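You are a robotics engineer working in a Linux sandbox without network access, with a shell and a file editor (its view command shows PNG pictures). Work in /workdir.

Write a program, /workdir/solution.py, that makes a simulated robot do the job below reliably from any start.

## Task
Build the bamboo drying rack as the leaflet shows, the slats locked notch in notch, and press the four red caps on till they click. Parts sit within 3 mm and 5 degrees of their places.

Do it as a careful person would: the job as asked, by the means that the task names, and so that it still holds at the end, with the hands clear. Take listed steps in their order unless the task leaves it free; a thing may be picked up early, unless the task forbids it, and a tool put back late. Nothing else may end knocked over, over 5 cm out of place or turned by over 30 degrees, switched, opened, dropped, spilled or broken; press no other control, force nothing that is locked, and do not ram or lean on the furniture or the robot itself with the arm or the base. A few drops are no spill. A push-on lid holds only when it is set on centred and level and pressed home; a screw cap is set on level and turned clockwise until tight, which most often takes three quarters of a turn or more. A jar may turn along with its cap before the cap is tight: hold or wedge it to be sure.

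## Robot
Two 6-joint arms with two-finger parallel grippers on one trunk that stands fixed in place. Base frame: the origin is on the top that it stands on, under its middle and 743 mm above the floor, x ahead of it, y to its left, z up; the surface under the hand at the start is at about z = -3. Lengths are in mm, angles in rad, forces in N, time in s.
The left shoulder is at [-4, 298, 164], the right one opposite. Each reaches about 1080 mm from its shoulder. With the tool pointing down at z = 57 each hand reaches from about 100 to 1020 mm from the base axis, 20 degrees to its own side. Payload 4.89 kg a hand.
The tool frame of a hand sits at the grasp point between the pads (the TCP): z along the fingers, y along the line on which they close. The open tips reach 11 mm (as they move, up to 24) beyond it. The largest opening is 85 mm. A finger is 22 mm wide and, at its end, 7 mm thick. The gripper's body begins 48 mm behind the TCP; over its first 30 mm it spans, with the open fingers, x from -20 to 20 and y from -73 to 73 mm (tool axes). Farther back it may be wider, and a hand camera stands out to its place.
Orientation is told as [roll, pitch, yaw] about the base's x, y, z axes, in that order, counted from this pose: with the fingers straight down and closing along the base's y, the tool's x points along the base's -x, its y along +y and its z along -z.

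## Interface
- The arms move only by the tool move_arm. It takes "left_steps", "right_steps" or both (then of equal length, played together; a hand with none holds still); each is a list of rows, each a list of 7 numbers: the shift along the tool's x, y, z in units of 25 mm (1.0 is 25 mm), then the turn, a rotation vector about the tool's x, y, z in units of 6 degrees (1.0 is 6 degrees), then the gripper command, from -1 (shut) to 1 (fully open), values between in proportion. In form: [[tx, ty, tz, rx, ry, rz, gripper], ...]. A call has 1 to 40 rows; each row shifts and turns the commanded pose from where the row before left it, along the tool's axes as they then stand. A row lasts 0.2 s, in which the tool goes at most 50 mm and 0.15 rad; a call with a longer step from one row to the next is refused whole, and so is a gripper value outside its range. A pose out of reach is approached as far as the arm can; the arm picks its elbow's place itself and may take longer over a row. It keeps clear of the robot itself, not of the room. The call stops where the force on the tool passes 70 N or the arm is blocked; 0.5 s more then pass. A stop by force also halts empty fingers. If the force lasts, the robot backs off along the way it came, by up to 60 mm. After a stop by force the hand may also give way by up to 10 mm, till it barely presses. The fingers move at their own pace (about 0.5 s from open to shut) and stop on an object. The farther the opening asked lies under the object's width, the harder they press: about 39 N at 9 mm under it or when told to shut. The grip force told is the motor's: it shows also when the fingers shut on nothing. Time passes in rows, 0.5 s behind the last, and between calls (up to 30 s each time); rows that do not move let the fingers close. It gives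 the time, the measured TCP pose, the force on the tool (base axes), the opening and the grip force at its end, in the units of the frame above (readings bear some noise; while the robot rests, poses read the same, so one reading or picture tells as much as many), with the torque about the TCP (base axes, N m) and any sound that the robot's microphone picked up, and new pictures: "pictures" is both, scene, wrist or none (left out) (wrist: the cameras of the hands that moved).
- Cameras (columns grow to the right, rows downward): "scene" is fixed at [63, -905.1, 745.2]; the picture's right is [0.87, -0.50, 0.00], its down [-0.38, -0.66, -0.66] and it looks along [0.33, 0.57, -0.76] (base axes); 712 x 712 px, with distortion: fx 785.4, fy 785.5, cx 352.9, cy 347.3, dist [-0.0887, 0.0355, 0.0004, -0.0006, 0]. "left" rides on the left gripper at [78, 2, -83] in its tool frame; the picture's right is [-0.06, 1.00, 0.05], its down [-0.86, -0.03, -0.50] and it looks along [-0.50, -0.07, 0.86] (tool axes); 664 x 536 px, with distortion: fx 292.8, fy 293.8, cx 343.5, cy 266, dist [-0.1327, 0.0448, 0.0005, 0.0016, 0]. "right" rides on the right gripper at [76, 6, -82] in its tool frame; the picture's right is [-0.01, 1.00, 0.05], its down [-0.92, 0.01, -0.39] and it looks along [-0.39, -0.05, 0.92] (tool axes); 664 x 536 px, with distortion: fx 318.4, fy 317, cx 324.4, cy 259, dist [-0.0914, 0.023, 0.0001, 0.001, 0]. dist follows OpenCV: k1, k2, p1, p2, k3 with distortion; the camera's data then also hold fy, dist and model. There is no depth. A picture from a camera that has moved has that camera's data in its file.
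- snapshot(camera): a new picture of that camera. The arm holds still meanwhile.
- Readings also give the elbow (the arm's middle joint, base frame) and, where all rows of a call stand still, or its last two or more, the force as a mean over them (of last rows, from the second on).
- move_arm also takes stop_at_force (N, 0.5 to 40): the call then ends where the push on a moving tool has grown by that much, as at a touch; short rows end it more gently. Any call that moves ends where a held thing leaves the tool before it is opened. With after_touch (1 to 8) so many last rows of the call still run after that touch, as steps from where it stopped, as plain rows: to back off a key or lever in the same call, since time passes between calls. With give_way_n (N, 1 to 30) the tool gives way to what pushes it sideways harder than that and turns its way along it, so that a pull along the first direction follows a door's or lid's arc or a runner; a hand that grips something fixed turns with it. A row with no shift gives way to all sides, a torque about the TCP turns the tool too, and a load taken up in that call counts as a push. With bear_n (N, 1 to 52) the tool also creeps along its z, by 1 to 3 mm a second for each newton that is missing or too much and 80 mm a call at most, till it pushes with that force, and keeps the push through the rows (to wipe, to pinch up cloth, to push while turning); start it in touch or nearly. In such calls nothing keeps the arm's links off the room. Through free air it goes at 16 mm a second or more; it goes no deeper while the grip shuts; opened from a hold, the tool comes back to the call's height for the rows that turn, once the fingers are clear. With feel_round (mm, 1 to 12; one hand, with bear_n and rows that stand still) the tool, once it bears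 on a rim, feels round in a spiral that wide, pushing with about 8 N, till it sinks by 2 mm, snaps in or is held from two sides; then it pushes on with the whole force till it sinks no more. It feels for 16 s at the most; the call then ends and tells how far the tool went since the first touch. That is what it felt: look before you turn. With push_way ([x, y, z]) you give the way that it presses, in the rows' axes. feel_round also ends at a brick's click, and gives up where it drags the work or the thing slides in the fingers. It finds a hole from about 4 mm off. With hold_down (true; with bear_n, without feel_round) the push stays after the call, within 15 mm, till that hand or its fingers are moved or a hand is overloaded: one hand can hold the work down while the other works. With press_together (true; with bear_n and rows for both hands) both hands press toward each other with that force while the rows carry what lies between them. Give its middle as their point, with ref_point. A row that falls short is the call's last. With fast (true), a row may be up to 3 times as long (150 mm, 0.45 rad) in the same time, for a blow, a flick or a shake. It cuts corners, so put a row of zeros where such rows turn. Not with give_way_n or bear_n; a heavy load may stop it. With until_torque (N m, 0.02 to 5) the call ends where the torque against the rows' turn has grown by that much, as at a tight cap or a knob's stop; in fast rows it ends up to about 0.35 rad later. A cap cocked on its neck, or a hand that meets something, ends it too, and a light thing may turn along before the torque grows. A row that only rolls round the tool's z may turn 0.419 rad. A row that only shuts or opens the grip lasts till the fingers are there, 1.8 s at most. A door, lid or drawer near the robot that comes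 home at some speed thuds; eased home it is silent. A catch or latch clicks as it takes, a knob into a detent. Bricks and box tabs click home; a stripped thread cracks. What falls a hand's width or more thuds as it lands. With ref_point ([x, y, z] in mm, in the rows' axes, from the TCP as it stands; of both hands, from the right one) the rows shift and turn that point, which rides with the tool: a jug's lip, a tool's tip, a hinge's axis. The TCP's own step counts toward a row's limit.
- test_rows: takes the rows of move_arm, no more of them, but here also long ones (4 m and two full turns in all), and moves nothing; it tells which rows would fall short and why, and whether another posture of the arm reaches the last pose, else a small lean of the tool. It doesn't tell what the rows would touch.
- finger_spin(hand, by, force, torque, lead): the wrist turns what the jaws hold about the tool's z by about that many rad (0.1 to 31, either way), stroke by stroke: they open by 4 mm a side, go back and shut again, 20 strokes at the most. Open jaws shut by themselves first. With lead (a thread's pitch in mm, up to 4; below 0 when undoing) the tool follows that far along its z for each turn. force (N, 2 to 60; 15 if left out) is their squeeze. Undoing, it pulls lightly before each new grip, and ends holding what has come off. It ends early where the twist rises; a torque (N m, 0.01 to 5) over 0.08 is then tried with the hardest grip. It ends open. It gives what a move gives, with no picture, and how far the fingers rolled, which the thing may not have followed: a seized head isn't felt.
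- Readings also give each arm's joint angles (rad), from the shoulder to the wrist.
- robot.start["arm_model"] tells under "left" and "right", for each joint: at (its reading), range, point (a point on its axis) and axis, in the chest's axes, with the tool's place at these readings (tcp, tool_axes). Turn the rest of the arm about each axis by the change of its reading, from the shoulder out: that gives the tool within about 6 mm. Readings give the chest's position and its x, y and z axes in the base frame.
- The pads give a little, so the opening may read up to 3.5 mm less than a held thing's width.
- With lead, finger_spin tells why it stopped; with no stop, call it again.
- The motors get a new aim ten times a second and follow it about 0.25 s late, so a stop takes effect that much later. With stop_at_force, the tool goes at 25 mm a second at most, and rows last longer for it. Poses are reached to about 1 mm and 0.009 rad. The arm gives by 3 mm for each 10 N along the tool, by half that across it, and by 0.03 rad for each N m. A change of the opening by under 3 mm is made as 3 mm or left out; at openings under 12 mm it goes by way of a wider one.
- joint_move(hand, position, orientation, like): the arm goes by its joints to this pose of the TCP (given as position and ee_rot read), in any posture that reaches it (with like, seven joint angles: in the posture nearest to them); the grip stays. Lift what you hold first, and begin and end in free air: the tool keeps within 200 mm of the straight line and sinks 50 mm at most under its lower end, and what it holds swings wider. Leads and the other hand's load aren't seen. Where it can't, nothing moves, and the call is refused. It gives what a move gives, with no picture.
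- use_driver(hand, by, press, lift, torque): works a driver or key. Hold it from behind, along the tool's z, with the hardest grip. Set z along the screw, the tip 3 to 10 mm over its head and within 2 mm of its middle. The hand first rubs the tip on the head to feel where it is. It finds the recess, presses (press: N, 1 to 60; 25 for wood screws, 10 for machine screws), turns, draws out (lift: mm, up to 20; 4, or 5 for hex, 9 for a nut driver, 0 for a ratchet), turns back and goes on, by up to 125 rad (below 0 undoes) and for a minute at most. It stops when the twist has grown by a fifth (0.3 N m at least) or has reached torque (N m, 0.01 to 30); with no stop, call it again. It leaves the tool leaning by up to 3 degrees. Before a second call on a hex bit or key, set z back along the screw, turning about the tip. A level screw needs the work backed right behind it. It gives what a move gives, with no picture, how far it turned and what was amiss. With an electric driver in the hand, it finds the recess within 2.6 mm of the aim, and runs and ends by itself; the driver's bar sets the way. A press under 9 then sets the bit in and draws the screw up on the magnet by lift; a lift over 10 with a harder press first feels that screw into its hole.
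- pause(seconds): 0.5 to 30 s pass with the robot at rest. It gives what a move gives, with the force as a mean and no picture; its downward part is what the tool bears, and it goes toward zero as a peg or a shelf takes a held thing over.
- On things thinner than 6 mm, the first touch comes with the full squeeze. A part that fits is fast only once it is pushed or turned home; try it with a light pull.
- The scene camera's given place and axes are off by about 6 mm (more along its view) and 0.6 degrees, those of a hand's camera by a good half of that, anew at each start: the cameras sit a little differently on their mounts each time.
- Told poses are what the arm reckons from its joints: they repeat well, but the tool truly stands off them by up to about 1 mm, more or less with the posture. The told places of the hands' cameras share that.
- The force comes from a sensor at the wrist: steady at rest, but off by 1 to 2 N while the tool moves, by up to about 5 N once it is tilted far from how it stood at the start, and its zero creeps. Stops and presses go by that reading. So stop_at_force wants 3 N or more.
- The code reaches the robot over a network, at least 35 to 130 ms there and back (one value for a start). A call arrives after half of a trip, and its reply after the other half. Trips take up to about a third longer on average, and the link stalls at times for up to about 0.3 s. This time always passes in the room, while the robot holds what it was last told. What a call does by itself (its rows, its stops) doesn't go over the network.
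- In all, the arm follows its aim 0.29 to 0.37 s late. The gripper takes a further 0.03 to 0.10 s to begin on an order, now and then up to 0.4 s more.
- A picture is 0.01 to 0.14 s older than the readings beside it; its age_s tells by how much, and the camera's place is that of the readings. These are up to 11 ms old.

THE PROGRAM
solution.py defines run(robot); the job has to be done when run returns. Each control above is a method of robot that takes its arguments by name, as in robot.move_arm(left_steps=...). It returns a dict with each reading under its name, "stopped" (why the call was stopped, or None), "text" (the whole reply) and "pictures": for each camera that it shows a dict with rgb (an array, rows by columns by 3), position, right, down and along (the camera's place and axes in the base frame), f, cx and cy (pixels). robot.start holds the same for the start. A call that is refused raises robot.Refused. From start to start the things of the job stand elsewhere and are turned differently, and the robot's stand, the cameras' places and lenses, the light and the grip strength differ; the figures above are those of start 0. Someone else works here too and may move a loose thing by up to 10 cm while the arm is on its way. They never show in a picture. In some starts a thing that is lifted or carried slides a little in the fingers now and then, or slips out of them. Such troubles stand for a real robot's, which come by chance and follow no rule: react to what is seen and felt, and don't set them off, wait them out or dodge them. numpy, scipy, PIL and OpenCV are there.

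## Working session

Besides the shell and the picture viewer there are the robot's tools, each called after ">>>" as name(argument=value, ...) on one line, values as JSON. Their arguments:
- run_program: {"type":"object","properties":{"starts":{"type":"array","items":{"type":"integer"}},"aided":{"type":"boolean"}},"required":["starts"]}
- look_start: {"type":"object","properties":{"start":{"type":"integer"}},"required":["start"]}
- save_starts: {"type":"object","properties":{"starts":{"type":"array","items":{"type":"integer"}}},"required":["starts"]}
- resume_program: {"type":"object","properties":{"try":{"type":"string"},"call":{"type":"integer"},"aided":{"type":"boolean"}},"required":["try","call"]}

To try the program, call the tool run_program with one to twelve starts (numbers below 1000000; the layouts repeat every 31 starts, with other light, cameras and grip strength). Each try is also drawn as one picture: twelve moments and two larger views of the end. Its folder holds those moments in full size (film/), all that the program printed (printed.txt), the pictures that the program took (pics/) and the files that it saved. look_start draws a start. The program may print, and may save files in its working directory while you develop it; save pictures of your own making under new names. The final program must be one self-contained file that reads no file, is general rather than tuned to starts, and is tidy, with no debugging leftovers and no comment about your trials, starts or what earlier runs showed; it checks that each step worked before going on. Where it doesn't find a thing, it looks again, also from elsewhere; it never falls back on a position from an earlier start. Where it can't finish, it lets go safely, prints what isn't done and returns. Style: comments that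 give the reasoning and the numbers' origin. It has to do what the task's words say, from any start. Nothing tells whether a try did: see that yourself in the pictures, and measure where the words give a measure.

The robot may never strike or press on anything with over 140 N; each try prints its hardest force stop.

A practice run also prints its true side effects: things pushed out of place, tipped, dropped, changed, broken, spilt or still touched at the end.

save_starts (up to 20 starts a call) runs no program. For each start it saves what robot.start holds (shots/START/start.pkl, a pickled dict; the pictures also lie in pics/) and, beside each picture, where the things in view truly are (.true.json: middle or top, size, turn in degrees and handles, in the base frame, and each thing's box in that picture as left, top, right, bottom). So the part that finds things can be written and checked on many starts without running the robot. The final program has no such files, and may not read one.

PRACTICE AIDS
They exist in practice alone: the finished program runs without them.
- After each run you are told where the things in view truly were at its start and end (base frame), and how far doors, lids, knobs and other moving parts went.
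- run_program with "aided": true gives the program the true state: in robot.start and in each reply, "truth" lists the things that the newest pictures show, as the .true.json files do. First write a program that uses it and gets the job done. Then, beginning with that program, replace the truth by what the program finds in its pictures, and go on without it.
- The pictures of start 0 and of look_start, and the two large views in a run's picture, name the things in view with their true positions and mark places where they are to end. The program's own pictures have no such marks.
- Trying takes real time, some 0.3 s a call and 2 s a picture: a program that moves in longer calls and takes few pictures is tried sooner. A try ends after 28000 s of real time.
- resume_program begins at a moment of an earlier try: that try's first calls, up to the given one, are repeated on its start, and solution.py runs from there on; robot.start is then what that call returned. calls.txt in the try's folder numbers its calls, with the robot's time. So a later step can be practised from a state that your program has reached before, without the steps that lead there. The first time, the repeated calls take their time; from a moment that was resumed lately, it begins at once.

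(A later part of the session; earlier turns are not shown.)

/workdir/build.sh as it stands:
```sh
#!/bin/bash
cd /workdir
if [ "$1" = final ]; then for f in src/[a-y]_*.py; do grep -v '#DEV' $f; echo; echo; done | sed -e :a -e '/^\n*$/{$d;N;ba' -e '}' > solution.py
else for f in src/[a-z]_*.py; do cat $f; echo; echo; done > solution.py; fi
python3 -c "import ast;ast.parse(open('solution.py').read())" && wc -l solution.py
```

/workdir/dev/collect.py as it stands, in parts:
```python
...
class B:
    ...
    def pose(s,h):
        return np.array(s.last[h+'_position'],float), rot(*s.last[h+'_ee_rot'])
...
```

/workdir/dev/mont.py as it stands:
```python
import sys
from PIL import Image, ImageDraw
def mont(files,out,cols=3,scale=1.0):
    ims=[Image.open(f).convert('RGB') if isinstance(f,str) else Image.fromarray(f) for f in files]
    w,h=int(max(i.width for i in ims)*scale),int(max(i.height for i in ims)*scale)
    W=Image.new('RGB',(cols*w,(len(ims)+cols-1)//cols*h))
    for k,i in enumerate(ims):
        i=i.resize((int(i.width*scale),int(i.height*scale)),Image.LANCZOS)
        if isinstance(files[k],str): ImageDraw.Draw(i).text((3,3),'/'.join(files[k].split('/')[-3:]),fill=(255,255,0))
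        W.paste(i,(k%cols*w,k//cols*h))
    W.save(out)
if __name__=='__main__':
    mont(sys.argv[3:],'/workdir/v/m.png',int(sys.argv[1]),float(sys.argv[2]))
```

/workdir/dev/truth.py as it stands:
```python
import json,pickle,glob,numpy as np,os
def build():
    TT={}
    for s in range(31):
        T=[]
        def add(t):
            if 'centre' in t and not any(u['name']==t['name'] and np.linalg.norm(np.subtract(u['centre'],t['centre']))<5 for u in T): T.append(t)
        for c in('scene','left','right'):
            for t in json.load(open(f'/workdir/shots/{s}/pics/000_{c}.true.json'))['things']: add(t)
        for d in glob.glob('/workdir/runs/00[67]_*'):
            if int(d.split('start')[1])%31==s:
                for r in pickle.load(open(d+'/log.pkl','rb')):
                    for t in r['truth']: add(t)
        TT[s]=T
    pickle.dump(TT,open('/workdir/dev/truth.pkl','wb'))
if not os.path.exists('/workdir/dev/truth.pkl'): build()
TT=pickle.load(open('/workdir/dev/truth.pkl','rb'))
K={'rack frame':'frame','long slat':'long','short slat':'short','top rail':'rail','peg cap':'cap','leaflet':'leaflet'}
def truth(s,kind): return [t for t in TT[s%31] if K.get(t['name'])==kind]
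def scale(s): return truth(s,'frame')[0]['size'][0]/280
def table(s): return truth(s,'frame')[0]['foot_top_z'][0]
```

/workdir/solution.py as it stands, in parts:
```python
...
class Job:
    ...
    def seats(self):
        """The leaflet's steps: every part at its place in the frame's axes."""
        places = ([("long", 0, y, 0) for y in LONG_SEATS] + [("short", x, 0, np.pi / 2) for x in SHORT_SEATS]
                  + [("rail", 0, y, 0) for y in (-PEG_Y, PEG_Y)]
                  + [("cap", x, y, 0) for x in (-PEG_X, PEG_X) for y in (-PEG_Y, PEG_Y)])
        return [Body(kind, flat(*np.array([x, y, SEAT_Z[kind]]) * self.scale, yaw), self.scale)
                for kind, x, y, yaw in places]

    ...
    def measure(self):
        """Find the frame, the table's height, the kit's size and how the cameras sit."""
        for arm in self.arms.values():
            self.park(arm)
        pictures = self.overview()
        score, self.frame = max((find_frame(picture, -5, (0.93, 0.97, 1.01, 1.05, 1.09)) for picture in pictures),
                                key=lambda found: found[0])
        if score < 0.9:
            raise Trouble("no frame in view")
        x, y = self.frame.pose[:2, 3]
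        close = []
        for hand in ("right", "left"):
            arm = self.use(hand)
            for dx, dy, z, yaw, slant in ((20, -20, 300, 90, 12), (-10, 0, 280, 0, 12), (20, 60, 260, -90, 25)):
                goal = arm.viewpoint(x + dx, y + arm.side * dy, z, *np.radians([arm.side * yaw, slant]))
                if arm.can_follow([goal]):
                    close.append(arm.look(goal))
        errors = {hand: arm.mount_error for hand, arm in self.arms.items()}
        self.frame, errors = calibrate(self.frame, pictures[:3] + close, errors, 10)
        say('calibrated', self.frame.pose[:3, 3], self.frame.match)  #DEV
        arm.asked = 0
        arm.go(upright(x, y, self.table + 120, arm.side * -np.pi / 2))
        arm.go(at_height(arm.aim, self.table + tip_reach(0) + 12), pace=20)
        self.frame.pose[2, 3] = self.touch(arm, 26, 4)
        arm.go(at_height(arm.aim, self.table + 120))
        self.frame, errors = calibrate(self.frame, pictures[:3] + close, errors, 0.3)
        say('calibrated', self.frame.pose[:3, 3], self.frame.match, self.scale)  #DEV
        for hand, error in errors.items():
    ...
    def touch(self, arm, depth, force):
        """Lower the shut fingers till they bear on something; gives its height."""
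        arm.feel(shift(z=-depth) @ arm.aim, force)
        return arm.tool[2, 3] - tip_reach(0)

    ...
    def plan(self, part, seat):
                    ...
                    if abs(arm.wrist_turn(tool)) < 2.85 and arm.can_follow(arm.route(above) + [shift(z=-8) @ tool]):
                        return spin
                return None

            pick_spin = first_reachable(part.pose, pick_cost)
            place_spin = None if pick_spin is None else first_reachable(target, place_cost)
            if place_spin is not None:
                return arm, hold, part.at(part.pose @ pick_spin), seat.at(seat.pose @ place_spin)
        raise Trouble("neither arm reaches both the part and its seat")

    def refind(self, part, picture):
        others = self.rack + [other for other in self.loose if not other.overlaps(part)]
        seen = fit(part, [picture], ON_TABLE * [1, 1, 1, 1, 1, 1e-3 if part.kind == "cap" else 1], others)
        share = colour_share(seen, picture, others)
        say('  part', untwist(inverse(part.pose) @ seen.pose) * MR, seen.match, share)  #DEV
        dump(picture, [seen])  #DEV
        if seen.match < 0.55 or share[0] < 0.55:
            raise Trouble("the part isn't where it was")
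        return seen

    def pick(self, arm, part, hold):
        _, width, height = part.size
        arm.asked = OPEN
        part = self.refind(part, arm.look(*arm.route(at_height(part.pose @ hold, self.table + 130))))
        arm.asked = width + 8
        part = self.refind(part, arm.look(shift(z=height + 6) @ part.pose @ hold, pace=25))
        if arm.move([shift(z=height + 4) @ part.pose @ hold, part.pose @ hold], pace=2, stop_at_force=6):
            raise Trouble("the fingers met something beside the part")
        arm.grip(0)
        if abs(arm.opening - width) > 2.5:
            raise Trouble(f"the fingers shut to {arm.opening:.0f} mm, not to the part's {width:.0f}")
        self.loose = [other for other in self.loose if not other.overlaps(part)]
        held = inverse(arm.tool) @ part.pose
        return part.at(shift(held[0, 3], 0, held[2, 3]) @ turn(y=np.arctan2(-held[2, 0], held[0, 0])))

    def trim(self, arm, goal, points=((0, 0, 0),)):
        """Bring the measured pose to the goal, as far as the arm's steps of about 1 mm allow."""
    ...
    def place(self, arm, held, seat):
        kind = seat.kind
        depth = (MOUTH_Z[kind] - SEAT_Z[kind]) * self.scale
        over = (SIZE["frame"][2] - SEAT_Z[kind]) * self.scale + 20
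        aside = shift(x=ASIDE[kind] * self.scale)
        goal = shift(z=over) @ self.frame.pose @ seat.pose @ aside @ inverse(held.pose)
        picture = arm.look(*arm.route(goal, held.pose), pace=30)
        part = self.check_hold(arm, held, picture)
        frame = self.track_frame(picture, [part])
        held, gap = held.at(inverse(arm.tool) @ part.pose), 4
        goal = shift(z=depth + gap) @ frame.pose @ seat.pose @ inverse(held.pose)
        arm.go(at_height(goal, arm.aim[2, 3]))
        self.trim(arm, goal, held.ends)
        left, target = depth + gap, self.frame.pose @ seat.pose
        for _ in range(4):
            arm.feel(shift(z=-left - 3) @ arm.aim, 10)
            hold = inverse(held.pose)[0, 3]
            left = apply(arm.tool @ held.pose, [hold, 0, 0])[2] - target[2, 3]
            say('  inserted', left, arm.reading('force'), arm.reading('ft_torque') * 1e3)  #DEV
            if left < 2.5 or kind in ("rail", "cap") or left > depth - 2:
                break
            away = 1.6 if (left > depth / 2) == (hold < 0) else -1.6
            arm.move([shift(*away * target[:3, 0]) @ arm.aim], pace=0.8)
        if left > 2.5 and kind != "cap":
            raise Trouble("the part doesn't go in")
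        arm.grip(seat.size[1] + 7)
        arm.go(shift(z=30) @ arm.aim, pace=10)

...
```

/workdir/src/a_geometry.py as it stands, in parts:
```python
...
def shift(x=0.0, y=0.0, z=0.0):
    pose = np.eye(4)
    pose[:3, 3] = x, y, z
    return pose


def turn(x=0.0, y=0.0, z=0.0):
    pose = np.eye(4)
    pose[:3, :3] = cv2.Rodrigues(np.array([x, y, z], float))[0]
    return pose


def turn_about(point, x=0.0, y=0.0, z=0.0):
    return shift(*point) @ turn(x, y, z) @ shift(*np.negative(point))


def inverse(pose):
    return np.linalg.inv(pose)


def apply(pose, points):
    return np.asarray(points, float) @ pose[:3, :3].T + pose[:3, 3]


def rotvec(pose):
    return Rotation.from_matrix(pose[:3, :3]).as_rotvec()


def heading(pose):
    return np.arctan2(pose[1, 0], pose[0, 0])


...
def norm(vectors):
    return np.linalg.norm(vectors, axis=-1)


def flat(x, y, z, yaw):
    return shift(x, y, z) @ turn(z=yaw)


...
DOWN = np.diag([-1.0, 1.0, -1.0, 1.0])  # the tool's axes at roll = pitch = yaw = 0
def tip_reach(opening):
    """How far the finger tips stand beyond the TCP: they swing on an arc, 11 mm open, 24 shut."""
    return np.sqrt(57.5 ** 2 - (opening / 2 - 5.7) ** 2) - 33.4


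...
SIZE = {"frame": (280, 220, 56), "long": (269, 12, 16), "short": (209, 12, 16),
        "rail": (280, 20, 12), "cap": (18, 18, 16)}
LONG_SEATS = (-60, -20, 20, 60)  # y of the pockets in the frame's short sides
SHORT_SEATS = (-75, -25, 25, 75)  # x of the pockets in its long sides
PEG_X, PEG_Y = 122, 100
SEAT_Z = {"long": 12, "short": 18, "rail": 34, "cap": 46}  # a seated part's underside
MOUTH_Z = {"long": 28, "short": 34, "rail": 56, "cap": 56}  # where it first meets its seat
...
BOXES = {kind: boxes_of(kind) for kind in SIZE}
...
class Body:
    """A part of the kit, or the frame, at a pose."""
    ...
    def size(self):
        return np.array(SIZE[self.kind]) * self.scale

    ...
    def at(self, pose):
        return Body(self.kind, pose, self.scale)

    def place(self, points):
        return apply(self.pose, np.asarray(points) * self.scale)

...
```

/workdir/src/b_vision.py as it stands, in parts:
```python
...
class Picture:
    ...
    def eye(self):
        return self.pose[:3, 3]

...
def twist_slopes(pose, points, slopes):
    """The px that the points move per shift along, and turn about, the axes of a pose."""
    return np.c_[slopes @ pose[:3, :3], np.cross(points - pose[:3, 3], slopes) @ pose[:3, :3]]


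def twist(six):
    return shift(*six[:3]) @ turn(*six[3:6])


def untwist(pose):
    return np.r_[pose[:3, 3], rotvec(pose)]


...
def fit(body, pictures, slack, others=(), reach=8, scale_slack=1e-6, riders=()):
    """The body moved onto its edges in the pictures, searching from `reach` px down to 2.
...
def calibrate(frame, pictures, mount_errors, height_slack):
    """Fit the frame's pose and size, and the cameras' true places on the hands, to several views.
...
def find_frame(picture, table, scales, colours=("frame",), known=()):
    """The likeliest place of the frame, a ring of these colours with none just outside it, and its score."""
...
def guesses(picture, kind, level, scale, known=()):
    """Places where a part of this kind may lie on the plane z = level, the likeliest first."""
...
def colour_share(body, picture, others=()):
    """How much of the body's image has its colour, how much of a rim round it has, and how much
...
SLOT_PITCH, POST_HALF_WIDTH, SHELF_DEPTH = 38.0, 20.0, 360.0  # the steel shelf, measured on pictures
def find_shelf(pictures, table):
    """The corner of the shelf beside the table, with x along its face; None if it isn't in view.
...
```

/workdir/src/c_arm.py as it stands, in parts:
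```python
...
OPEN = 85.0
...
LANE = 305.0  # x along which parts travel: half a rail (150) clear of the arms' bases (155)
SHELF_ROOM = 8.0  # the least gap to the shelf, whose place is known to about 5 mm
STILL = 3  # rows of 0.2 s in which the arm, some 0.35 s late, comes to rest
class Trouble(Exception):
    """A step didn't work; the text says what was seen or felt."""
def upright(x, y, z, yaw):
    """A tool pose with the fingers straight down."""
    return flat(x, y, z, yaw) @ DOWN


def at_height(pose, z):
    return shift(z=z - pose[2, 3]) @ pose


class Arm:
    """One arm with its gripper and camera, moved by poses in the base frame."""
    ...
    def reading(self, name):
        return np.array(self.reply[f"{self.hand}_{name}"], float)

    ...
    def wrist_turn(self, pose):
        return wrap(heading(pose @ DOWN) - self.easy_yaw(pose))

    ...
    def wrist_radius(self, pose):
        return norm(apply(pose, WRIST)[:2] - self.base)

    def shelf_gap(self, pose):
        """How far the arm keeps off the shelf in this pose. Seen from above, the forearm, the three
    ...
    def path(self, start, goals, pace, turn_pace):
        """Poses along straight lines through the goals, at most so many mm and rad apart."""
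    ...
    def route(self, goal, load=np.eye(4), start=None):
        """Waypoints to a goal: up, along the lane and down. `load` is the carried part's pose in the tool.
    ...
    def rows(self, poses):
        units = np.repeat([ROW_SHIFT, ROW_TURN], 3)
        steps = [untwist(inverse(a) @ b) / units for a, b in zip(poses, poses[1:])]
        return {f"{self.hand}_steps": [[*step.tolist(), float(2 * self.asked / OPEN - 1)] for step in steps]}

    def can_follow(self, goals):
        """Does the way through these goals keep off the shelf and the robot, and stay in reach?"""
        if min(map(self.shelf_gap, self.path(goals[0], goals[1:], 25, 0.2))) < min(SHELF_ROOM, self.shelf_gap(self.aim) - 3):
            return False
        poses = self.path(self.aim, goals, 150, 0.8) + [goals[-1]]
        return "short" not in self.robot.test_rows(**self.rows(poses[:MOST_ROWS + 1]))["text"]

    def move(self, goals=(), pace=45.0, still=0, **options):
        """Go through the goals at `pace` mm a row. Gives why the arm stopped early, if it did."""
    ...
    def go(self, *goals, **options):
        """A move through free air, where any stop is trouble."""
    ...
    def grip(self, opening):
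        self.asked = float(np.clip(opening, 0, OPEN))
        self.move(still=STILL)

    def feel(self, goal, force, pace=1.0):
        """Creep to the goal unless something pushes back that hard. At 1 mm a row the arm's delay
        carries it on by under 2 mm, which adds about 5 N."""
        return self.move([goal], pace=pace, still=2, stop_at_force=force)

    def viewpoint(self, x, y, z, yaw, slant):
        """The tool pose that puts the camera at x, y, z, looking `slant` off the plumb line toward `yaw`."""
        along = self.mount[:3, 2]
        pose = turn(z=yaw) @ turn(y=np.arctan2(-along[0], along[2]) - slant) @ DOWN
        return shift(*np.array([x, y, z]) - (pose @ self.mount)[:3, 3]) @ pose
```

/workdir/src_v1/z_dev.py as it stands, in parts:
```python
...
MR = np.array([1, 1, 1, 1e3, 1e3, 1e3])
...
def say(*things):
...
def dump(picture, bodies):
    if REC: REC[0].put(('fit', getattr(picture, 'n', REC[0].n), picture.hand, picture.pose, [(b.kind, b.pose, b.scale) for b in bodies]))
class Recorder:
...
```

```bash
cd /workdir && cat > dev/ed.py <<'E'
def sub(f,a,b):
    f={'G':'a_geometry','V':'b_vision','A':'c_arm','J':'d_job','Z':'z_dev'}[f];f=f'/workdir/src/{f}.py'
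    s=open(f).read();assert s.count(a)==1,(f,s.count(a),a);open(f,'w').write(s.replace(a,b))
E
cd dev && python3 - <<'E'
from ed import sub
sub('V','''they are the commonest in a view from high up, and close to those in the rest.''','''they are the commonest in a camera's first view from high up, and are kept.''')
sub('V','''        sample = chroma[self.clear][::11]
        self.grey = np.median(sample, axis=0) if grey is None else grey
        for radius in (0.2, 0.12, 0.08, 0.06, 0.06) if grey is None else (0.08, 0.06):
            gap = norm(sample - self.grey)
            self.grey = sample[gap <= max(radius, gap.min())].mean(0)
''','''        if grey is None:
            sample = chroma[self.clear][::11]
            grey = np.median(sample, axis=0)
            for radius in (0.2, 0.12, 0.08, 0.06, 0.06):
                gap = norm(sample - grey)
                grey = sample[gap <= max(radius, gap.min())].mean(0)
        self.grey = grey
''')
sub('A','''            self.reply = self.robot.move_arm(**self.rows(now), **options,
                                             pictures="none" if len(poses) > 1 else pictures)
''','''            try:
                self.reply = self.robot.move_arm(**self.rows(now), **options,
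                                                 pictures="none" if len(poses) > 1 else pictures)
            except self.robot.Refused as refusal:
                raise Trouble(f"a move was refused: {refusal}") from refusal
''')
E
cat > ../src/d_job.py <<'E'
# ------------------------------------------------------------------ the job

COUNT = {"long": 4, "short": 4, "rail": 2, "cap": 4}
NAME = {"long": "long slat", "short": "short slat", "rail": "rail", "cap": "cap"}
HIGH = 350.0  # TCP height at which a hand passes over all that stands on the table (leaflets: 265)
SURVEY_Z = 430.0  # from here a camera's 90 degrees span the table's depth
LOOK = 130.0  # TCP height over the table for a look at one part
ON_TABLE = np.array([15, 8, 0.3, 0.001, 0.001, 0.05])  # slack of a fit that keeps a body level
TIP_GAP = 2.5  # the finger tips stay this far over a part's underside
# A bar is held this far from its middle: between two notches, so that the fingers pass between the
# slats below, and with the camera over its end.
HOLD_X = {"long": 50, "short": 40, "rail": 45, "cap": 0}
ASIDE = {"long": 40, "short": 26, "rail": 30, "cap": 0}  # so far off its seat, that end shows against the table
# So near its seat a part can only go home: a short slat's teeth are then between the long slats,
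# and a cap is on its peg.
ENGAGED = {"long": 2.5, "short": 8.0, "rail": 2.5, "cap": 7.0}


def hold_at(x, lean):
    """The tool's pose in a part's axes when it holds the part at x, leaning along it."""
    return shift(x, 0, TIP_GAP + 11 * abs(np.sin(lean))) @ turn(y=lean) @ shift(z=tip_reach(0)) @ DOWN


def spins(kind):
    """The turns that leave a part looking the same."""
    return [turn(z=angle) for angle in np.radians(np.arange(0, 360, 15 if kind == "cap" else 180))]


class Job:
    def __init__(self, robot):
        self.arms = {hand: Arm(robot, hand) for hand in ("right", "left")}
        self.active = None  # the arm that is out of its parking place
        self.frame = None
        self.seated = []  # parts in the rack, in the frame's axes
        self.loose = []  # parts seen lying about, in the base frame
        self.vacated = []  # where parts were taken from: known to be bare table

    @property
    def table(self):
        return self.frame.pose[2, 3]

    @property
    def scale(self):
        return self.frame.scale

    @property
    def rack(self):
        return [self.frame] + [part.at(self.frame.pose @ part.pose) for part in self.seated]

    def seats(self):
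        """The leaflet's steps: every part at its place in the frame's axes."""
        places = ([("long", 0, y, 0) for y in LONG_SEATS] + [("short", x, 0, np.pi / 2) for x in SHORT_SEATS]
                  + [("rail", 0, y, 0) for y in (-PEG_Y, PEG_Y)]
                  + [("cap", x, y, 0) for x in (-PEG_X, PEG_X) for y in (-PEG_Y, PEG_Y)])
        return [Body(kind, flat(*np.array([x, y, SEAT_Z[kind]]) * self.scale, yaw), self.scale)
                for kind, x, y, yaw in places]

    def around(self, part):
        """All that is known to be on the table besides this part."""
        return self.rack + [other for other in self.loose if other.kind != part.kind or not other.overlaps(part)]

    # ---------------------------------------------------------- getting about

    def leave_start(self, arm):
        """Park a hand that may start out beside the table: it swings in close to its own base."""
        goals = [at_height(arm.aim, HIGH)]
        dx, dy = arm.aim[:2, 3] - arm.base
        bearing = np.arctan2(dy, dx)
        if arm.side * bearing > 0.2:
            goals += [shift(*arm.base + 210 * np.array([np.cos(angle), np.sin(angle)]), HIGH) @ turn(*rotvec(arm.aim))
                      for angle in np.linspace(bearing, 0, 6)]
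        arm.go(*goals, upright(300, 380 * arm.side, HIGH, 0))

    def use(self, arm):
        """Only one arm works at a time; the other waits in front of its own base."""
        if self.active not in (None, arm):
            self.active.go(*self.active.route(upright(300, 380 * self.active.side, HIGH, 0)))
        self.active = arm
        return arm

    def reaches(self, arm, *tools):
        """Can this arm come down to these tool poses, one after the other, with 8 mm to spare?"""
        return (all(abs(arm.wrist_turn(tool)) < 2.85 and 200 < arm.wrist_radius(tool) < 930
                    and arm.shelf_gap(tool) > SHELF_ROOM for tool in tools)
                and self.use(arm).can_follow(arm.route(at_height(tools[0], self.table + LOOK))
                                             + [shift(z=-8) @ tool for tool in tools]))

    # ---------------------------------------------------------- looking

    def views(self, hand, *viewpoints):
        """Pictures from those of the viewpoints (x, y, z, yaw and slant in degrees) that the arm can get to."""
        arm, pictures = self.use(self.arms[hand]), []
        for x, y, z, yaw, slant in viewpoints:
            goal = arm.viewpoint(x, y, z, *np.radians([yaw, slant]))
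            goals = arm.route(goal) if arm.aim[2, 3] < 160 or arm.shelf_gap(arm.aim) < 30 else [goal]
            if arm.can_follow([arm.aim, *goals]):
                pictures.append(arm.look(*goals))
        return pictures

    def overview(self, dx=0):
        """Pictures that show each place on the table twice or more, in a zigzag from left to right."""
        right = self.arms["right"]

        def line(*stops):
            return [(x + dx, y, SURVEY_Z, 90, slant) for x, y, slant in stops]

        pictures = self.views("left", *line((400, 170, 10), (330, 330, 10)))
        pictures += self.views("right", *line((330, 20, 10), (400, -130, 10), (330, -260, 0)))
        for y in (-260, -190):  # looking outward from well inside the table, where no shelf can be
            outward = self.views("right", *line((280, y, -35), (365, y, -35), (450, y, -35)))
            if right.shelf is None:
                right.shelf = find_shelf(outward, 0)
                say('shelf', right.shelf is not None and (right.shelf[:2, 3], np.degrees(heading(right.shelf))))  #DEV
            if right.shelf is not None:
                return pictures + outward[::2] + self.views("right", *line((400, -400, -10), (330, -500, -15)))
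        return pictures + outward

    def measure(self):
        """Find the frame, the table's height, the kit's size, how the cameras sit, and the parts."""
        pictures = self.overview()
        score, frame = max((find_frame(picture, -5, (0.93, 0.97, 1.01, 1.05, 1.09)) for picture in pictures[:5]),
                           key=lambda found: found[0])
        if score < 0.8:
            raise Trouble("no frame in view")
        x, y = frame.pose[:2, 3]
        close = []
        for hand, side in (("right", -1), ("left", 1)):
            close += self.views(hand, (x + 20, y - 20 * side, 300, 90 * side, 12), (x - 10, y, 280, 0, 12),
                                (x + 20, y + 60 * side, 260, -90 * side, 25))
        frame, errors = calibrate(frame, pictures + close, dict.fromkeys(self.arms, np.eye(4)), 10)
        say('calibrated', frame.pose[:3, 3], frame.match, score, len(pictures), len(close))  #DEV
        if frame.match < 0.65:
            raise Trouble("the pictures don't agree on the frame's place")

        # Pictures give the table's height to a few mm, a touch inside the frame to half a mm.
        arm = self.active
        arm.asked = 0
        arm.go(upright(x, y, frame.pose[2, 3] + LOOK, -np.pi / 2))
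        arm.move([at_height(arm.aim, frame.pose[2, 3] + tip_reach(0) + 12)], pace=5, stop_at_force=6)
        table = self.touch(arm, 26, 4)
        arm.go(at_height(arm.aim, table + LOOK))
        arm.asked = OPEN
        if abs(table - frame.pose[2, 3]) > 8:
            raise Trouble("the table isn't felt where the pictures show it")
        self.frame, errors = calibrate(frame.at(at_height(frame.pose, table)), pictures + close, errors, 0.3)
        say('calibrated', self.frame.pose[:3, 3], self.frame.match, self.scale)  #DEV
        for hand, error in errors.items():
            self.arms[hand].mount_error = error
        self.take_stock(pictures)

    @staticmethod
    def touch(arm, depth, force):
        """Lower the shut fingers till they bear on something; gives its height."""
        arm.feel(shift(z=-depth) @ arm.aim, force)
        return arm.tool[2, 3] - tip_reach(0)

    def take_stock(self, pictures):
        """Find the parts that aren't in the rack yet. A part counts only if two pictures show it at
        the same place, which rules out those printed on the slanting leaflet."""
        self.loose = []
        for kind in COUNT:
            missing = COUNT[kind] - sum(part.kind == kind for part in self.seated)
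            known, found = self.rack + [part for part in self.loose if part.kind == "rail"], []
            for picture in pictures if missing else ():
                for guess in guesses(picture, kind, self.table, self.scale, known):
                    part = fit(guess, [picture], ON_TABLE, known)
                    if shows(picture, part, known) and all(norm(part.middle - seen.middle) > 4 for _, seen in found):
                        views = [view for view in pictures if shows(view, part, known)]
                        if len(views) > 1:
                            part = fit(part, views, ON_TABLE, known, 4)
                            found.append((part.match + 0.1 * min(len(views), 4), part))
            parts = []
            for _, part in sorted(found, key=lambda entry: -entry[0]):
                if not any(other.overlaps(part) for other in parts):
                    parts.append(part)
                    say('  found', kind, part.pose[:2, 3], part.match, round((_ - part.match) * 10))  #DEV
            self.loose += parts[:missing]

    def track_frame(self, pictures, others=(), guess=None):
        """Fit the rack to the pictures and keep its place. Gives the fit, or None if it isn't there."""
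        guess = guess or self.frame
        frame = fit(guess, pictures, [10, 10, 0.3, 0.002, 0.002, 0.05], others, 8, riders=self.seated)
        say('  frame', untwist(inverse(self.frame.pose) @ frame.pose) * MR, frame.match)  #DEV
        dump(pictures[-1], [frame, *others] + [p.at(frame.pose @ p.pose) for p in self.seated])  #DEV
        if frame.match < 0.55:
            return None
        self.frame = self.frame.at(flat(*frame.pose[:2, 3], self.table, heading(frame.pose)))
        return frame

    def locate_frame(self, pictures, others=()):
        """Find the rack in pictures from high up, wherever it has been moved to."""
        if self.track_frame(pictures, others):
            return True
        colours = {"frame"} | {part.kind for part in self.seated if part.kind == "rail"}
        found = [find_frame(picture, self.table, [self.scale], colours, others) for picture in pictures[:5]]
        for _, guess in sorted(found, key=lambda entry: -entry[0]):
            if np.cos(heading(guess.pose) - heading(self.frame.pose)) < 0:
                guess.pose = guess.pose @ turn(z=np.pi)
            if self.track_frame(pictures, others, guess):
                return True
        return False

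    def seek_frame(self, arm):
        """Rise with the part in hand and look for the rack."""
        y = self.frame.pose[1, 3]
        for goal in (at_height(arm.aim, HIGH), upright(LANE, y - 90, HIGH, 0), upright(LANE, y + 90, HIGH, 0)):
            goals = arm.route(goal, arm.held.pose)
            if arm.can_follow(goals) and self.locate_frame([arm.look(*goals)], [arm.load]):
                return
        raise Trouble("the frame isn't in view")

    # ---------------------------------------------------------- planning

    def usual_hold(self, arm, kind):
        """The hold for building. It leans just enough to put the camera 4 mm short of the bar's end:
        the end face is then hidden, and the end shows as a single edge."""
        x = HOLD_X[kind] * self.scale
        overhang = 0 if kind == "cap" else x + arm.mount[0, 3] + 4 - SIZE[kind][0] * self.scale / 2
        return hold_at(-x, max(0, overhang) / (tip_reach(0) - arm.mount[2, 3]))

    def finger_room(self, tool, part):
        """The least gap between the fingers, opened for this part, and the things around it."""
        y = part.size[1] / 2 + 4
        points = apply(tool, [(x, side * out, z) for x in (-11, 0, 11) for side in (-1, 1)
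                              for out, z in ((y, 23), (y + 7.5, 23), (y + 13, 8), (y + 17, -15), (y + 25, -30))])
        return min(other.gap(points) for other in self.around(part))

    def hover(self, seat):
        """Where a part is held for the last look: 20 mm higher than the pegs, and a little aside."""
        lift = (SIZE["frame"][2] - SEAT_Z[seat.kind]) * self.scale + 20
        return self.frame.pose @ seat.pose @ shift(ASIDE[seat.kind] * self.scale, 0, lift)

    def top_of(self, seat):
        """The tool's pose when its shut tips touch the middle of a seated part."""
        return self.frame.pose @ seat.pose @ shift(z=seat.size[2] + tip_reach(0)) @ DOWN

    def reaches_seat(self, arm, seat, hold):
        return self.reaches(arm, self.hover(seat) @ hold, self.frame.pose @ seat.pose @ hold, self.top_of(seat))

    def plan(self, part, seat):
        """The arm that can both take the part and seat it, and which way round for each; or None."""
        y = 0.7 * part.pose[1, 3] + 0.3 * (self.frame.pose @ seat.pose)[1, 3]
        for arm in sorted(self.arms.values(), key=lambda arm: -arm.side * y - 80 * (arm is self.active)):
            hold = self.usual_hold(arm, part.kind)

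            def pick_cost(turned):
                # The camera stands out from the hand: keep it on the robot's side, off the leaflet.
                tool = turned.pose @ hold
                return abs(heading(tool @ DOWN)) + max(0, 4 - self.finger_room(tool, part))

            def seat_cost(turned):
                tool = self.frame.pose @ turned.pose @ hold
                blind = norm((tool @ arm.mount)[:2, 3] - self.frame.pose[:2, 3]) / 15  # a camera outside the frame
                return abs(arm.wrist_turn(tool)) + blind * (part.kind == "cap")

            parts = sorted((part.at(part.pose @ spin) for spin in spins(part.kind)), key=pick_cost)
            seats = sorted((seat.at(seat.pose @ spin) for spin in spins(part.kind)), key=seat_cost)
            taken = next((turned for turned in parts if self.finger_room(turned.pose @ hold, part) > 0
                          and self.reaches(arm, turned.pose @ hold)), None)
            seated = taken and next((turned for turned in seats if self.reaches_seat(arm, turned, hold)), None)
            if seated:
                return arm, taken, seated
        return None

    def any_hold(self, part):
        """Some arm and hold for a part that lies awkwardly, as near its middle and as upright as can be."""
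        reach = max(0, part.size[0] / 2 - 16)
        options = []
        for arm, spin, x, lean in itertools.product(self.arms.values(), spins(part.kind),
                                                    np.unique(np.linspace(-reach, reach, 13)), range(-15, 36, 5)):
            hold = spin @ hold_at(x, np.radians(lean))
            tool = part.pose @ hold
            cost = (abs(x) / 10 + abs(lean) / 3 + abs(heading(tool @ DOWN)) + 10 * (arm is not self.active)
                    + max(0, 3 * SHELF_ROOM - arm.shelf_gap(tool)) + 2 * max(0, 275 - arm.wrist_radius(tool))
                    + 10 * max(0, 3 - self.finger_room(tool, part)))
            options.append((cost, arm, hold))
        for _, arm, hold in sorted(options, key=lambda option: option[0]):
            if self.reaches(arm, part.pose @ hold):
                return arm, hold
        raise Trouble("neither arm reaches the part")

    def free_spots(self, part):
        """The part as it would lie at the places that parts at least about as long have left."""
        spots = [part.at(left.pose) for left in reversed(self.vacated) if left.size[0] > part.size[0] - 15]
        return [spot for spot in spots
                if min(other.gap(np.linspace(*spot.ends, 21)) for other in self.rack + self.loose) > part.size[1] / 2 + 10]

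    # ---------------------------------------------------------- handling a part

    def refind(self, part, picture):
        others = self.around(part)
        seen = fit(part, [picture], ON_TABLE * [1, 1, 1, 1, 1, 1e-3 if part.kind == "cap" else 1], others)
        share = colour_share(seen, picture, others)
        say('  part', untwist(inverse(part.pose) @ seen.pose) * MR, seen.match, share, seen.spread[0])  #DEV
        dump(picture, [seen])  #DEV
        if seen.match < 0.55 or share[0] < 0.5:
            raise Trouble("the part isn't where it was")
        return seen

    def pick(self, arm, part, hold):
        """Look at the part from above and again from close by, then take it."""
        _, width, height = part.size
        self.use(arm).asked = OPEN
        part = self.refind(part, arm.look(*arm.route(at_height(part.pose @ hold, self.table + LOOK))))
        arm.asked = width + 8
        part = self.refind(part, arm.look(shift(z=height + 6) @ part.pose @ hold, pace=25))
        if arm.move([shift(z=height + 4) @ part.pose @ hold, part.pose @ hold], pace=2, stop_at_force=6):
            raise Trouble("the fingers met something beside the part")
        arm.grip(0)
        if abs(arm.opening - width) > 2.5:
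            raise Trouble(f"the fingers shut to {arm.opening:.0f} mm, not to the part's {width:.0f}")
        self.loose = self.around(part)[len(self.rack):]
        self.vacated.append(part)
        # The pads square the part up and centre it; along them it stays as it lay.
        miss = untwist(inverse(arm.tool) @ part.pose @ hold)
        arm.held = part.at(twist(miss * [1, 0, 1, 0, 1, 0]) @ inverse(hold))

    def let_go(self, arm):
        """Open just enough to clear the part, so as not to push its neighbours, and rise."""
        arm.held = None
        arm.grip(arm.opening + 7.5)
        arm.go(shift(z=30) @ arm.aim, pace=10)

    def set_down(self, arm, spots):
        """Lay the held part at the first of these spots that the arm reaches."""
        hold = inverse(arm.held.pose)
        for spot in spots:
            tools = sorted((spot.pose @ spin @ hold for spin in spins(spot.kind)), key=lambda tool: abs(arm.yaw(tool) - arm.yaw(arm.aim)))
            tool = next((tool for tool in tools if self.reaches(arm, tool)), None)
            if tool is None:
                continue
            arm.go(*arm.route(shift(z=SIZE["frame"][2] * self.scale + 20) @ tool, arm.held.pose), pace=30)
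            if not arm.move([shift(z=10) @ tool], pace=5, stop_at_force=5):
                arm.feel(shift(z=-1) @ tool, 5)
            if arm.tool[2, 3] - tool[2, 3] < 6:
                self.loose.append(spot.at(tool @ arm.held.pose))
                self.let_go(arm)
                return self.loose[-1]
        raise Trouble("there is no free place for the part")

    def check_hold(self, arm, picture):
        """Measure how the part lies in the fingers now: it may slide between the pads and pivot about them."""
        part = arm.load
        slack = [3, 0.5, 0.5, 0.001, 0.001, 0.001] if part.kind == "cap" else [10, 1, 1.5, 0.003, 0.1, 0.01]
        seen = fit(part, [picture], slack, reach=24, pivot=apply(inverse(arm.held.pose), [0, 0, tip_reach(0) - 7]))
        say('  held', untwist(inverse(part.pose) @ seen.pose) * MR, seen.match, seen.spread * MR, arm.opening)  #DEV
        if seen.match < 0.5 or seen.spread[0] > 1.5:
            raise Trouble("the part doesn't lie in the fingers as it was taken")
        arm.held = seen.at(inverse(arm.tool) @ seen.pose)

    def line_up(self, arm, seat):
        """Bring the held part over the mouth of its seat. Part and frame are measured in the same
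        picture, so that the errors in the camera's and the arm's poses drop out."""
        for _ in range(3):
            picture = arm.look(*arm.route(self.hover(seat) @ inverse(arm.held.pose), arm.held.pose), pace=30)
            self.check_hold(arm, picture)
            frame = self.track_frame([picture], [arm.load])
            if frame:
                break
            self.seek_frame(arm)
            if not self.reaches_seat(arm, seat, inverse(arm.held.pose)):
                raise Trouble("the frame has been moved out of this hold's reach")
        else:
            raise Trouble("the frame can't be made out from close by")
        depth = (MOUTH_Z[seat.kind] - SEAT_Z[seat.kind]) * self.scale
        goal = shift(z=depth + 4) @ frame.pose @ seat.pose @ inverse(arm.held.pose)
        arm.go(at_height(goal, arm.aim[2, 3]))
        arm.trim(goal)

    def insert(self, arm, seat):
        """Lower the lined-up part into its seat. Gives whether it went in; if not, it is lifted out again."""
        kind, target, above = seat.kind, self.frame.pose @ seat.pose, arm.aim
        grip_point = [inverse(arm.held.pose)[0, 3], 0, 0]

        def height():
            return apply(arm.load.pose, grip_point)[2] - target[2, 3]

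        for _ in range(1 if kind == "rail" else 3):
            arm.feel(shift(z=-height() - 3.5) @ arm.aim, 10)
            say('  inserted', height(), arm.reading('force'))  #DEV
            if arm.opening < 5:
                raise Trouble("the part has left the fingers")
            if height() < ENGAGED[kind] * self.scale:
                break
            if kind == "cap":
                arm.move(still=STILL, bear_n=10, feel_round=5)
            else:
                # A slat caught by one end pivots in the fingers, till its other end rests on the floor
                # of its pocket (or, for a short one, on the long slats, 10 mm up). The hand is left
                # higher than halfway if it is the near end that is caught. Move away from that end.
                near_end = height() > (8.0 if kind == "long" else 12.3) * self.scale
                arm.move([shift(*(1.4 if near_end else -1.4) * target[:3, 0]) @ arm.aim], pace=0.7)
        if -2.2 < height() < ENGAGED[kind] * self.scale:
            return True
        arm.go(at_height(arm.aim, above[2, 3]), pace=3)
        return False

    def bring(self, seat):
        """Take a part of the seat's kind and put it in. Gives the arm, and the seat as that arm faces it."""
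        parts = sorted((part for part in self.loose if part.kind == seat.kind),
                       key=lambda part: norm(part.middle - self.frame.middle))
        if not parts:
            raise Trouble("no such part is in view")
        plan = next(filter(None, (self.plan(part, seat) for part in parts)), None)
        if not plan:
            # Too near an arm's base or the shelf for the usual hold: move it somewhere better first.
            spot = next((spot for spot in self.free_spots(parts[0])[::-1] if self.plan(spot, seat)), None)
            if not spot:
                raise Trouble("neither arm reaches both the part and its seat")
            arm, hold = self.any_hold(parts[0])
            say('relocate', arm.hand, hold[0, 3], np.degrees(np.arcsin(-hold[0, 2])), parts[0].pose[:2, 3], spot.pose[:2, 3], arm.shelf_gap(parts[0].pose @ hold))  #DEV
            self.pick(arm, parts[0], hold)
            self.set_down(arm, [spot])
            return self.bring(seat)
        arm, part, seat = plan
        say(seat.kind, arm.hand, part.pose[:2, 3], np.degrees(heading(part.pose)), np.degrees(heading(self.frame.pose @ seat.pose)), arm.shelf_gap(part.pose @ self.usual_hold(arm, part.kind)))  #DEV
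        self.pick(arm, part, self.usual_hold(arm, part.kind))
        for _ in range(3):
            self.line_up(arm, seat)
            if self.insert(arm, seat):
                self.let_go(arm)
                return arm, seat
        raise Trouble("the part doesn't go into its seat")

    def press(self, arm, seat):
        """Press the part home with the shut fingers, and feel that it stands at the right height."""
        top = self.top_of(seat)
        arm.asked = 0
        arm.go(*arm.route(at_height(top, max(arm.aim[2, 3], top[2, 3] + 16))), pace=20, still=STILL)
        arm.feel(shift(z=-6) @ top, 15)
        proud = arm.tool[2, 3] - top[2, 3]
        say('  proud', proud, arm.reading('force'))  #DEV
        for force in (25, 38, 52):  # push fits take up to 45 N
            if -2.5 < proud < 8 and (proud > 2 or seat.kind == "cap" and not arm.clicked):
                arm.move(still=10, bear_n=force)
                proud = arm.tool[2, 3] - top[2, 3]
                say('  pressed', proud, arm.reading('force'))  #DEV
        arm.go(shift(z=20) @ arm.aim, pace=10)
        arm.asked = OPEN
        if abs(proud) > 2.5:
            raise Trouble(f"the part stands {proud:.0f} mm off its seat's height")
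        picture = arm.look(at_height(arm.aim, self.table + LOOK + 10))
        self.seated.append(seat)
        self.track_frame([picture])

    # ---------------------------------------------------------- the whole

    def free_hand(self):
        """After trouble: set down what the hand holds, and lift it clear."""
        arm = self.active
        if arm.held and arm.opening > 5:
            self.set_down(arm, self.free_spots(arm.held))
        elif arm.asked == 0:
            self.let_go(arm)
        arm.go(at_height(arm.aim, max(arm.aim[2, 3], LOOK)), pace=20)
        arm.asked = OPEN

    def install(self, seat):
        for dx in (0, 35, -35, 0, None):
            try:
                for arm in self.arms.values():
                    arm.clicked = False
                return self.press(*self.bring(seat))
            except Trouble as trouble:
                if dx is None:
                    raise
                print(f"{NAME[seat.kind]}: {trouble}; looking again")
                say('TROUBLE', trouble)  #DEV
                self.free_hand()
                pictures = self.overview(dx)
                self.locate_frame(pictures)
                self.take_stock(pictures)

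    def build(self):
        for arm in self.arms.values():
            self.leave_start(arm)
        try:
            self.measure()
        except Trouble as trouble:
            print(f"{trouble}; looking again")
            self.free_hand()
            self.measure()
        for seat in self.seats():
            self.install(seat)

    def report(self):
        left = {kind: COUNT[kind] - sum(part.kind == kind for part in self.seated) for kind in COUNT}
        if any(left.values()):
            print("Not done. Still to fit: " + ", ".join(f"{n} x {NAME[kind]}" for kind, n in left.items() if n))
        else:
            print("The rack is built and its four caps are pressed on.")


def run(robot):
    robot = Recorder(robot)  #DEV
    job = Job(robot)
    for step in (job.build, job.free_hand, lambda: job.use(None)):
        try:
            step()
        except Trouble as trouble:
            print(f"Stopped: {trouble}")
        except Exception as e:  #DEV
            import traceback; say(traceback.format_exc()); print('CRASH', repr(e))  #DEV
    job.report()
    robot.close()  #DEV
E
python3 - <<'E'
from ed import sub
sub('A','''        self.sounds = []
''','''        self.clicked = False  # whether a snap has been heard since this was last cleared
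''')
sub('A','''            self.sounds.append(str(self.reply.get("heard")))
''','''            self.clicked |= any(word in str(self.reply.get("heard")) for word in ("snap", "click"))
''')
sub('A','''    def picture(self):''','''    @property
    def load(self):
        """The held part in the base frame."""
        return self.held.at(self.tool @ self.held.pose)

    def picture(self):''')
sub('A','''    def look(self''','''    def trim(self, goal):
        """Bring both ends of the held part to where the goal puts them, as far as the arm's 1 mm steps allow."""
        self.go(goal, pace=10, still=STILL)
        for _ in range(4):
            miss = apply(goal, self.held.ends) - self.load.ends
            say('   trim', (miss @ self.load.pose[:3, :2]).ravel())  #DEV
            if (abs(miss @ self.load.pose[:3, :2]) < (0.5, 0.8)).all():  # the play lengthwise, and across
                break
            lean = turn_about(self.load.middle, *0.7 * rotvec(goal @ inverse(self.tool)))
            self.go(shift(*0.8 * miss.mean(0)) @ lean @ self.aim, still=STILL)

    def look(self''')
sub('G','''    def overlaps(self''','''    def gap(self, points):
        """The least distance of these points from this body."""
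        local, boxes = apply(inverse(self.pose), points)[:, None], BOXES[self.kind] * self.scale
        return norm(local - local.clip(boxes[:, 0], boxes[:, 1])).min()

    def overlaps(self''')
sub('V','''def fit(body, pictures, slack, others=(), reach=8, scale_slack=1e-6, riders=()):
    """The body moved onto its edges in the pictures, searching from `reach` px down to 2.

    Others may hide it. Riders, whose poses are given in the body's axes, lend it their edges."""
    first, body, slack = body, body.at(body.pose), np.r_[slack, scale_slack]
''','''def fit(body, pictures, slack, others=(), reach=8, riders=(), pivot=(0, 0, 0)):
    """The body moved onto its edges in the pictures, searching from `reach` px down to 2.

    The slack tells how far it may shift along its own axes and turn about its pivot. Others may
    hide it. Riders, whose poses are given in the body's axes, lend it their edges."""
    first, body, slack, pivot = body, body.at(body.pose), np.asarray(slack, float), shift(*pivot)
''')
sub('V','''        growth = ((points - body.pose[:3, 3]) * slopes).sum(1) / body.scale
        slopes = np.c_[twist_slopes(body.pose, points, slopes), growth]
        so_far = np.r_[untwist(inverse(first.pose) @ body.pose), body.scale - first.scale]
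''','''        slopes = twist_slopes(body.pose @ pivot, points, slopes)
        so_far = untwist(inverse(first.pose @ pivot) @ body.pose @ pivot)
''')
sub('V','''        body.pose, body.scale = body.pose @ twist(step), body.scale + step[6]
''','''        body.pose = body.pose @ pivot @ twist(step) @ inverse(pivot)
''')
sub('V',"max(len(hits), 20), spread[:6]","max(len(hits), 20), spread")
sub('V','''

SLOT_PITCH,''','''

def shows(picture, part, others):
    """Does the picture show this part at this place, with its colour and with its edges?"""
    inside, rim, in_view = colour_share(part, picture, others)
    return (in_view > 0.4 and inside > 0.6 and rim < 0.6
            and fit(part, [picture], [1, 1, 0.3, 0.001, 0.001, 0.01], others, 3).match > 0.55)


SLOT_PITCH,''')
E
cd .. && ./build.sh && python3 - <<'E' >> solution.py
import sys;sys.path.insert(0,'/workdir/dev')
from lib import *
L={}
post={13:(286,-688,-1),14:(316,-689,2),20:(433,-468,11),24:(325,-510,5),27:(439,-468,11),0:(433,-695,8),1:(223,-541,-7),3:(307,-536,-1)}
for s in range(31):
    f=TR.truth(s,'frame')[0];l=TR.truth(s,'leaflet')
    if s not in post and l: P=flat(*l[0]['centre'][:2],0,np.radians(l[0]['yaw']+90))@shift(-272,-520);post[s]=(round(P[0,3]),round(P[1,3]),l[0]['yaw']+90)
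    L[s]=dict(sc=TR.scale(s),z=TR.table(s),f=(*f['centre'][:2],f['yaw']),post=post.get(s),p=[(k,*t['centre'][:2],t['yaw']) for k in COUNT for t in TR.truth(s,k)])
print('LAY=',L)
print('''
def run(robot):
    job = Job(robot); out=open('plan.txt','w')
    for arm in job.arms.values(): job.leave_start(arm)
    job.use=lambda arm:(setattr(job,'active',arm),arm)[1]
    for s,l in LAY.items():
        sc=l['sc'];B=lambda k,x,y,a:Body(k,flat(x,y,l['z'],np.radians(a)),sc)
        job.frame=B('frame',*l['f']);job.seated=[];job.vacated=[];job.loose=[B(*p) for p in l['p']]
        job.arms['right'].shelf=l['post'] and flat(*l['post'][:2],0,np.radians(l['post'][2]));o=[]
        for seat in job.seats():
            parts=sorted((p for p in job.loose if p.kind==seat.kind),key=lambda p:norm(p.middle-job.frame.middle))
            if not parts: continue
            plan=next(filter(None,(job.plan(p,seat) for p in parts)),None)
            if plan:
                a,part,_=plan;t=part.pose@job.usual_hold(a,part.kind);g=a.shelf_gap(t);fr=job.finger_room(t,part)
                o.append(a.hand[0]+('(g%d)'%g if g<25 else '')+('(f%.1f)'%fr if fr<3 else ''))
            else:
                part=parts[0];spot=next((q for q in job.free_spots(part)[::-1] if job.plan(q,seat)),None)
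                try:
                    a,h=job.any_hold(part);t=part.pose@h
                    o.append('[%s %s %s x%d lean%d yaw%d gap%.0f r%d f%.1f spot=%s]'%(part.kind,part.pose[:2,3].round(),a.hand,h[0,3],np.degrees(np.arcsin(-h[0,2])),np.degrees(heading(t@DOWN)),a.shelf_gap(t),a.wrist_radius(t),job.finger_room(t,part),bool(spot)))
                except Trouble: o.append('[FAIL %s %s spot=%s]'%(part.kind,part.pose[:2,3].round(),bool(spot)))
            job.loose=job.around(part)[len(job.rack):];job.vacated.append(part);job.seated.append(seat)
        print(s,l['post'],' '.join(o),file=out,flush=True)
''')
E
```

```text
1337 solution.py
```

>>> run_program(starts=[0], aided=true)

```text
start 0: the program ran to its end; ended at 415 s after 3295 calls; force stops 0; side effects: none; picture: runs/015_start0/film.png
truly, at the start (base frame, mm): rack frame middle [280.0, -171.0, 24.0], turned -2.0 degrees; long slat middle [385.0, -307.0, 5.0], turned 6.0 degrees; short slat middle [355.0, -639.0, 5.0], turned 7.0 degrees; long slat middle [403.0, -341.0, 5.0], turned 9.0 degrees; short slat middle [462.0, -501.0, 5.0], turned 1.0 degrees; long slat middle [422.0, -383.0, 5.0], turned -174.0 degrees; short slat middle [396.0, -554.0, 5.0], turned 6.0 degrees; long slat middle [411.0, -581.0, 5.0], turned -174.0 degrees; short slat middle [292.0, 28.0, 5.0], turned 8.0 degrees; top rail middle [269.0, 101.0, 3.0], turned 3.0 degrees; top rail middle [379.0, -460.0, 3.0], turned 12.0 degrees; peg cap middle [468.0, -6.0, 5.0], turned 154.0 degrees; peg cap middle [451.0, 73.0, 5.0], turned -23.0 degrees; peg cap middle [489.0, -167.0, 5.0], turned 97.0 degrees; peg cap middle [456.0, -182.0, 5.0], turned -144.0 degrees; leaflet middle [631.0, -142.0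, 130.0], turned -82.0 degrees
truly, at the end (base frame, mm): rack frame middle [280.0, -171.0, 24.0], turned -2.0 degrees; long slat middle [385.0, -307.0, 5.0], turned 6.0 degrees; short slat middle [355.0, -639.0, 5.0], turned 7.0 degrees; long slat middle [403.0, -341.0, 5.0], turned 9.0 degrees; short slat middle [462.0, -501.0, 5.0], turned 1.0 degrees; long slat middle [422.0, -383.0, 5.0], turned -174.0 degrees; short slat middle [396.0, -554.0, 5.0], turned 6.0 degrees; long slat middle [411.0, -581.0, 5.0], turned -174.0 degrees; short slat middle [292.0, 28.0, 5.0], turned 8.0 degrees; top rail middle [269.0, 101.0, 3.0], turned 3.0 degrees; top rail middle [379.0, -460.0, 3.0], turned 12.0 degrees; peg cap middle [468.0, -6.0, 5.0], turned 154.0 degrees; peg cap middle [451.0, 73.0, 5.0], turned -23.0 degrees; peg cap middle [489.0, -167.0, 5.0], turned 97.0 degrees; peg cap middle [456.0, -182.0, 5.0], turned -144.0 degrees; sambal middle [293.0, 318.0, 12.0], turned -119.0 degrees
```

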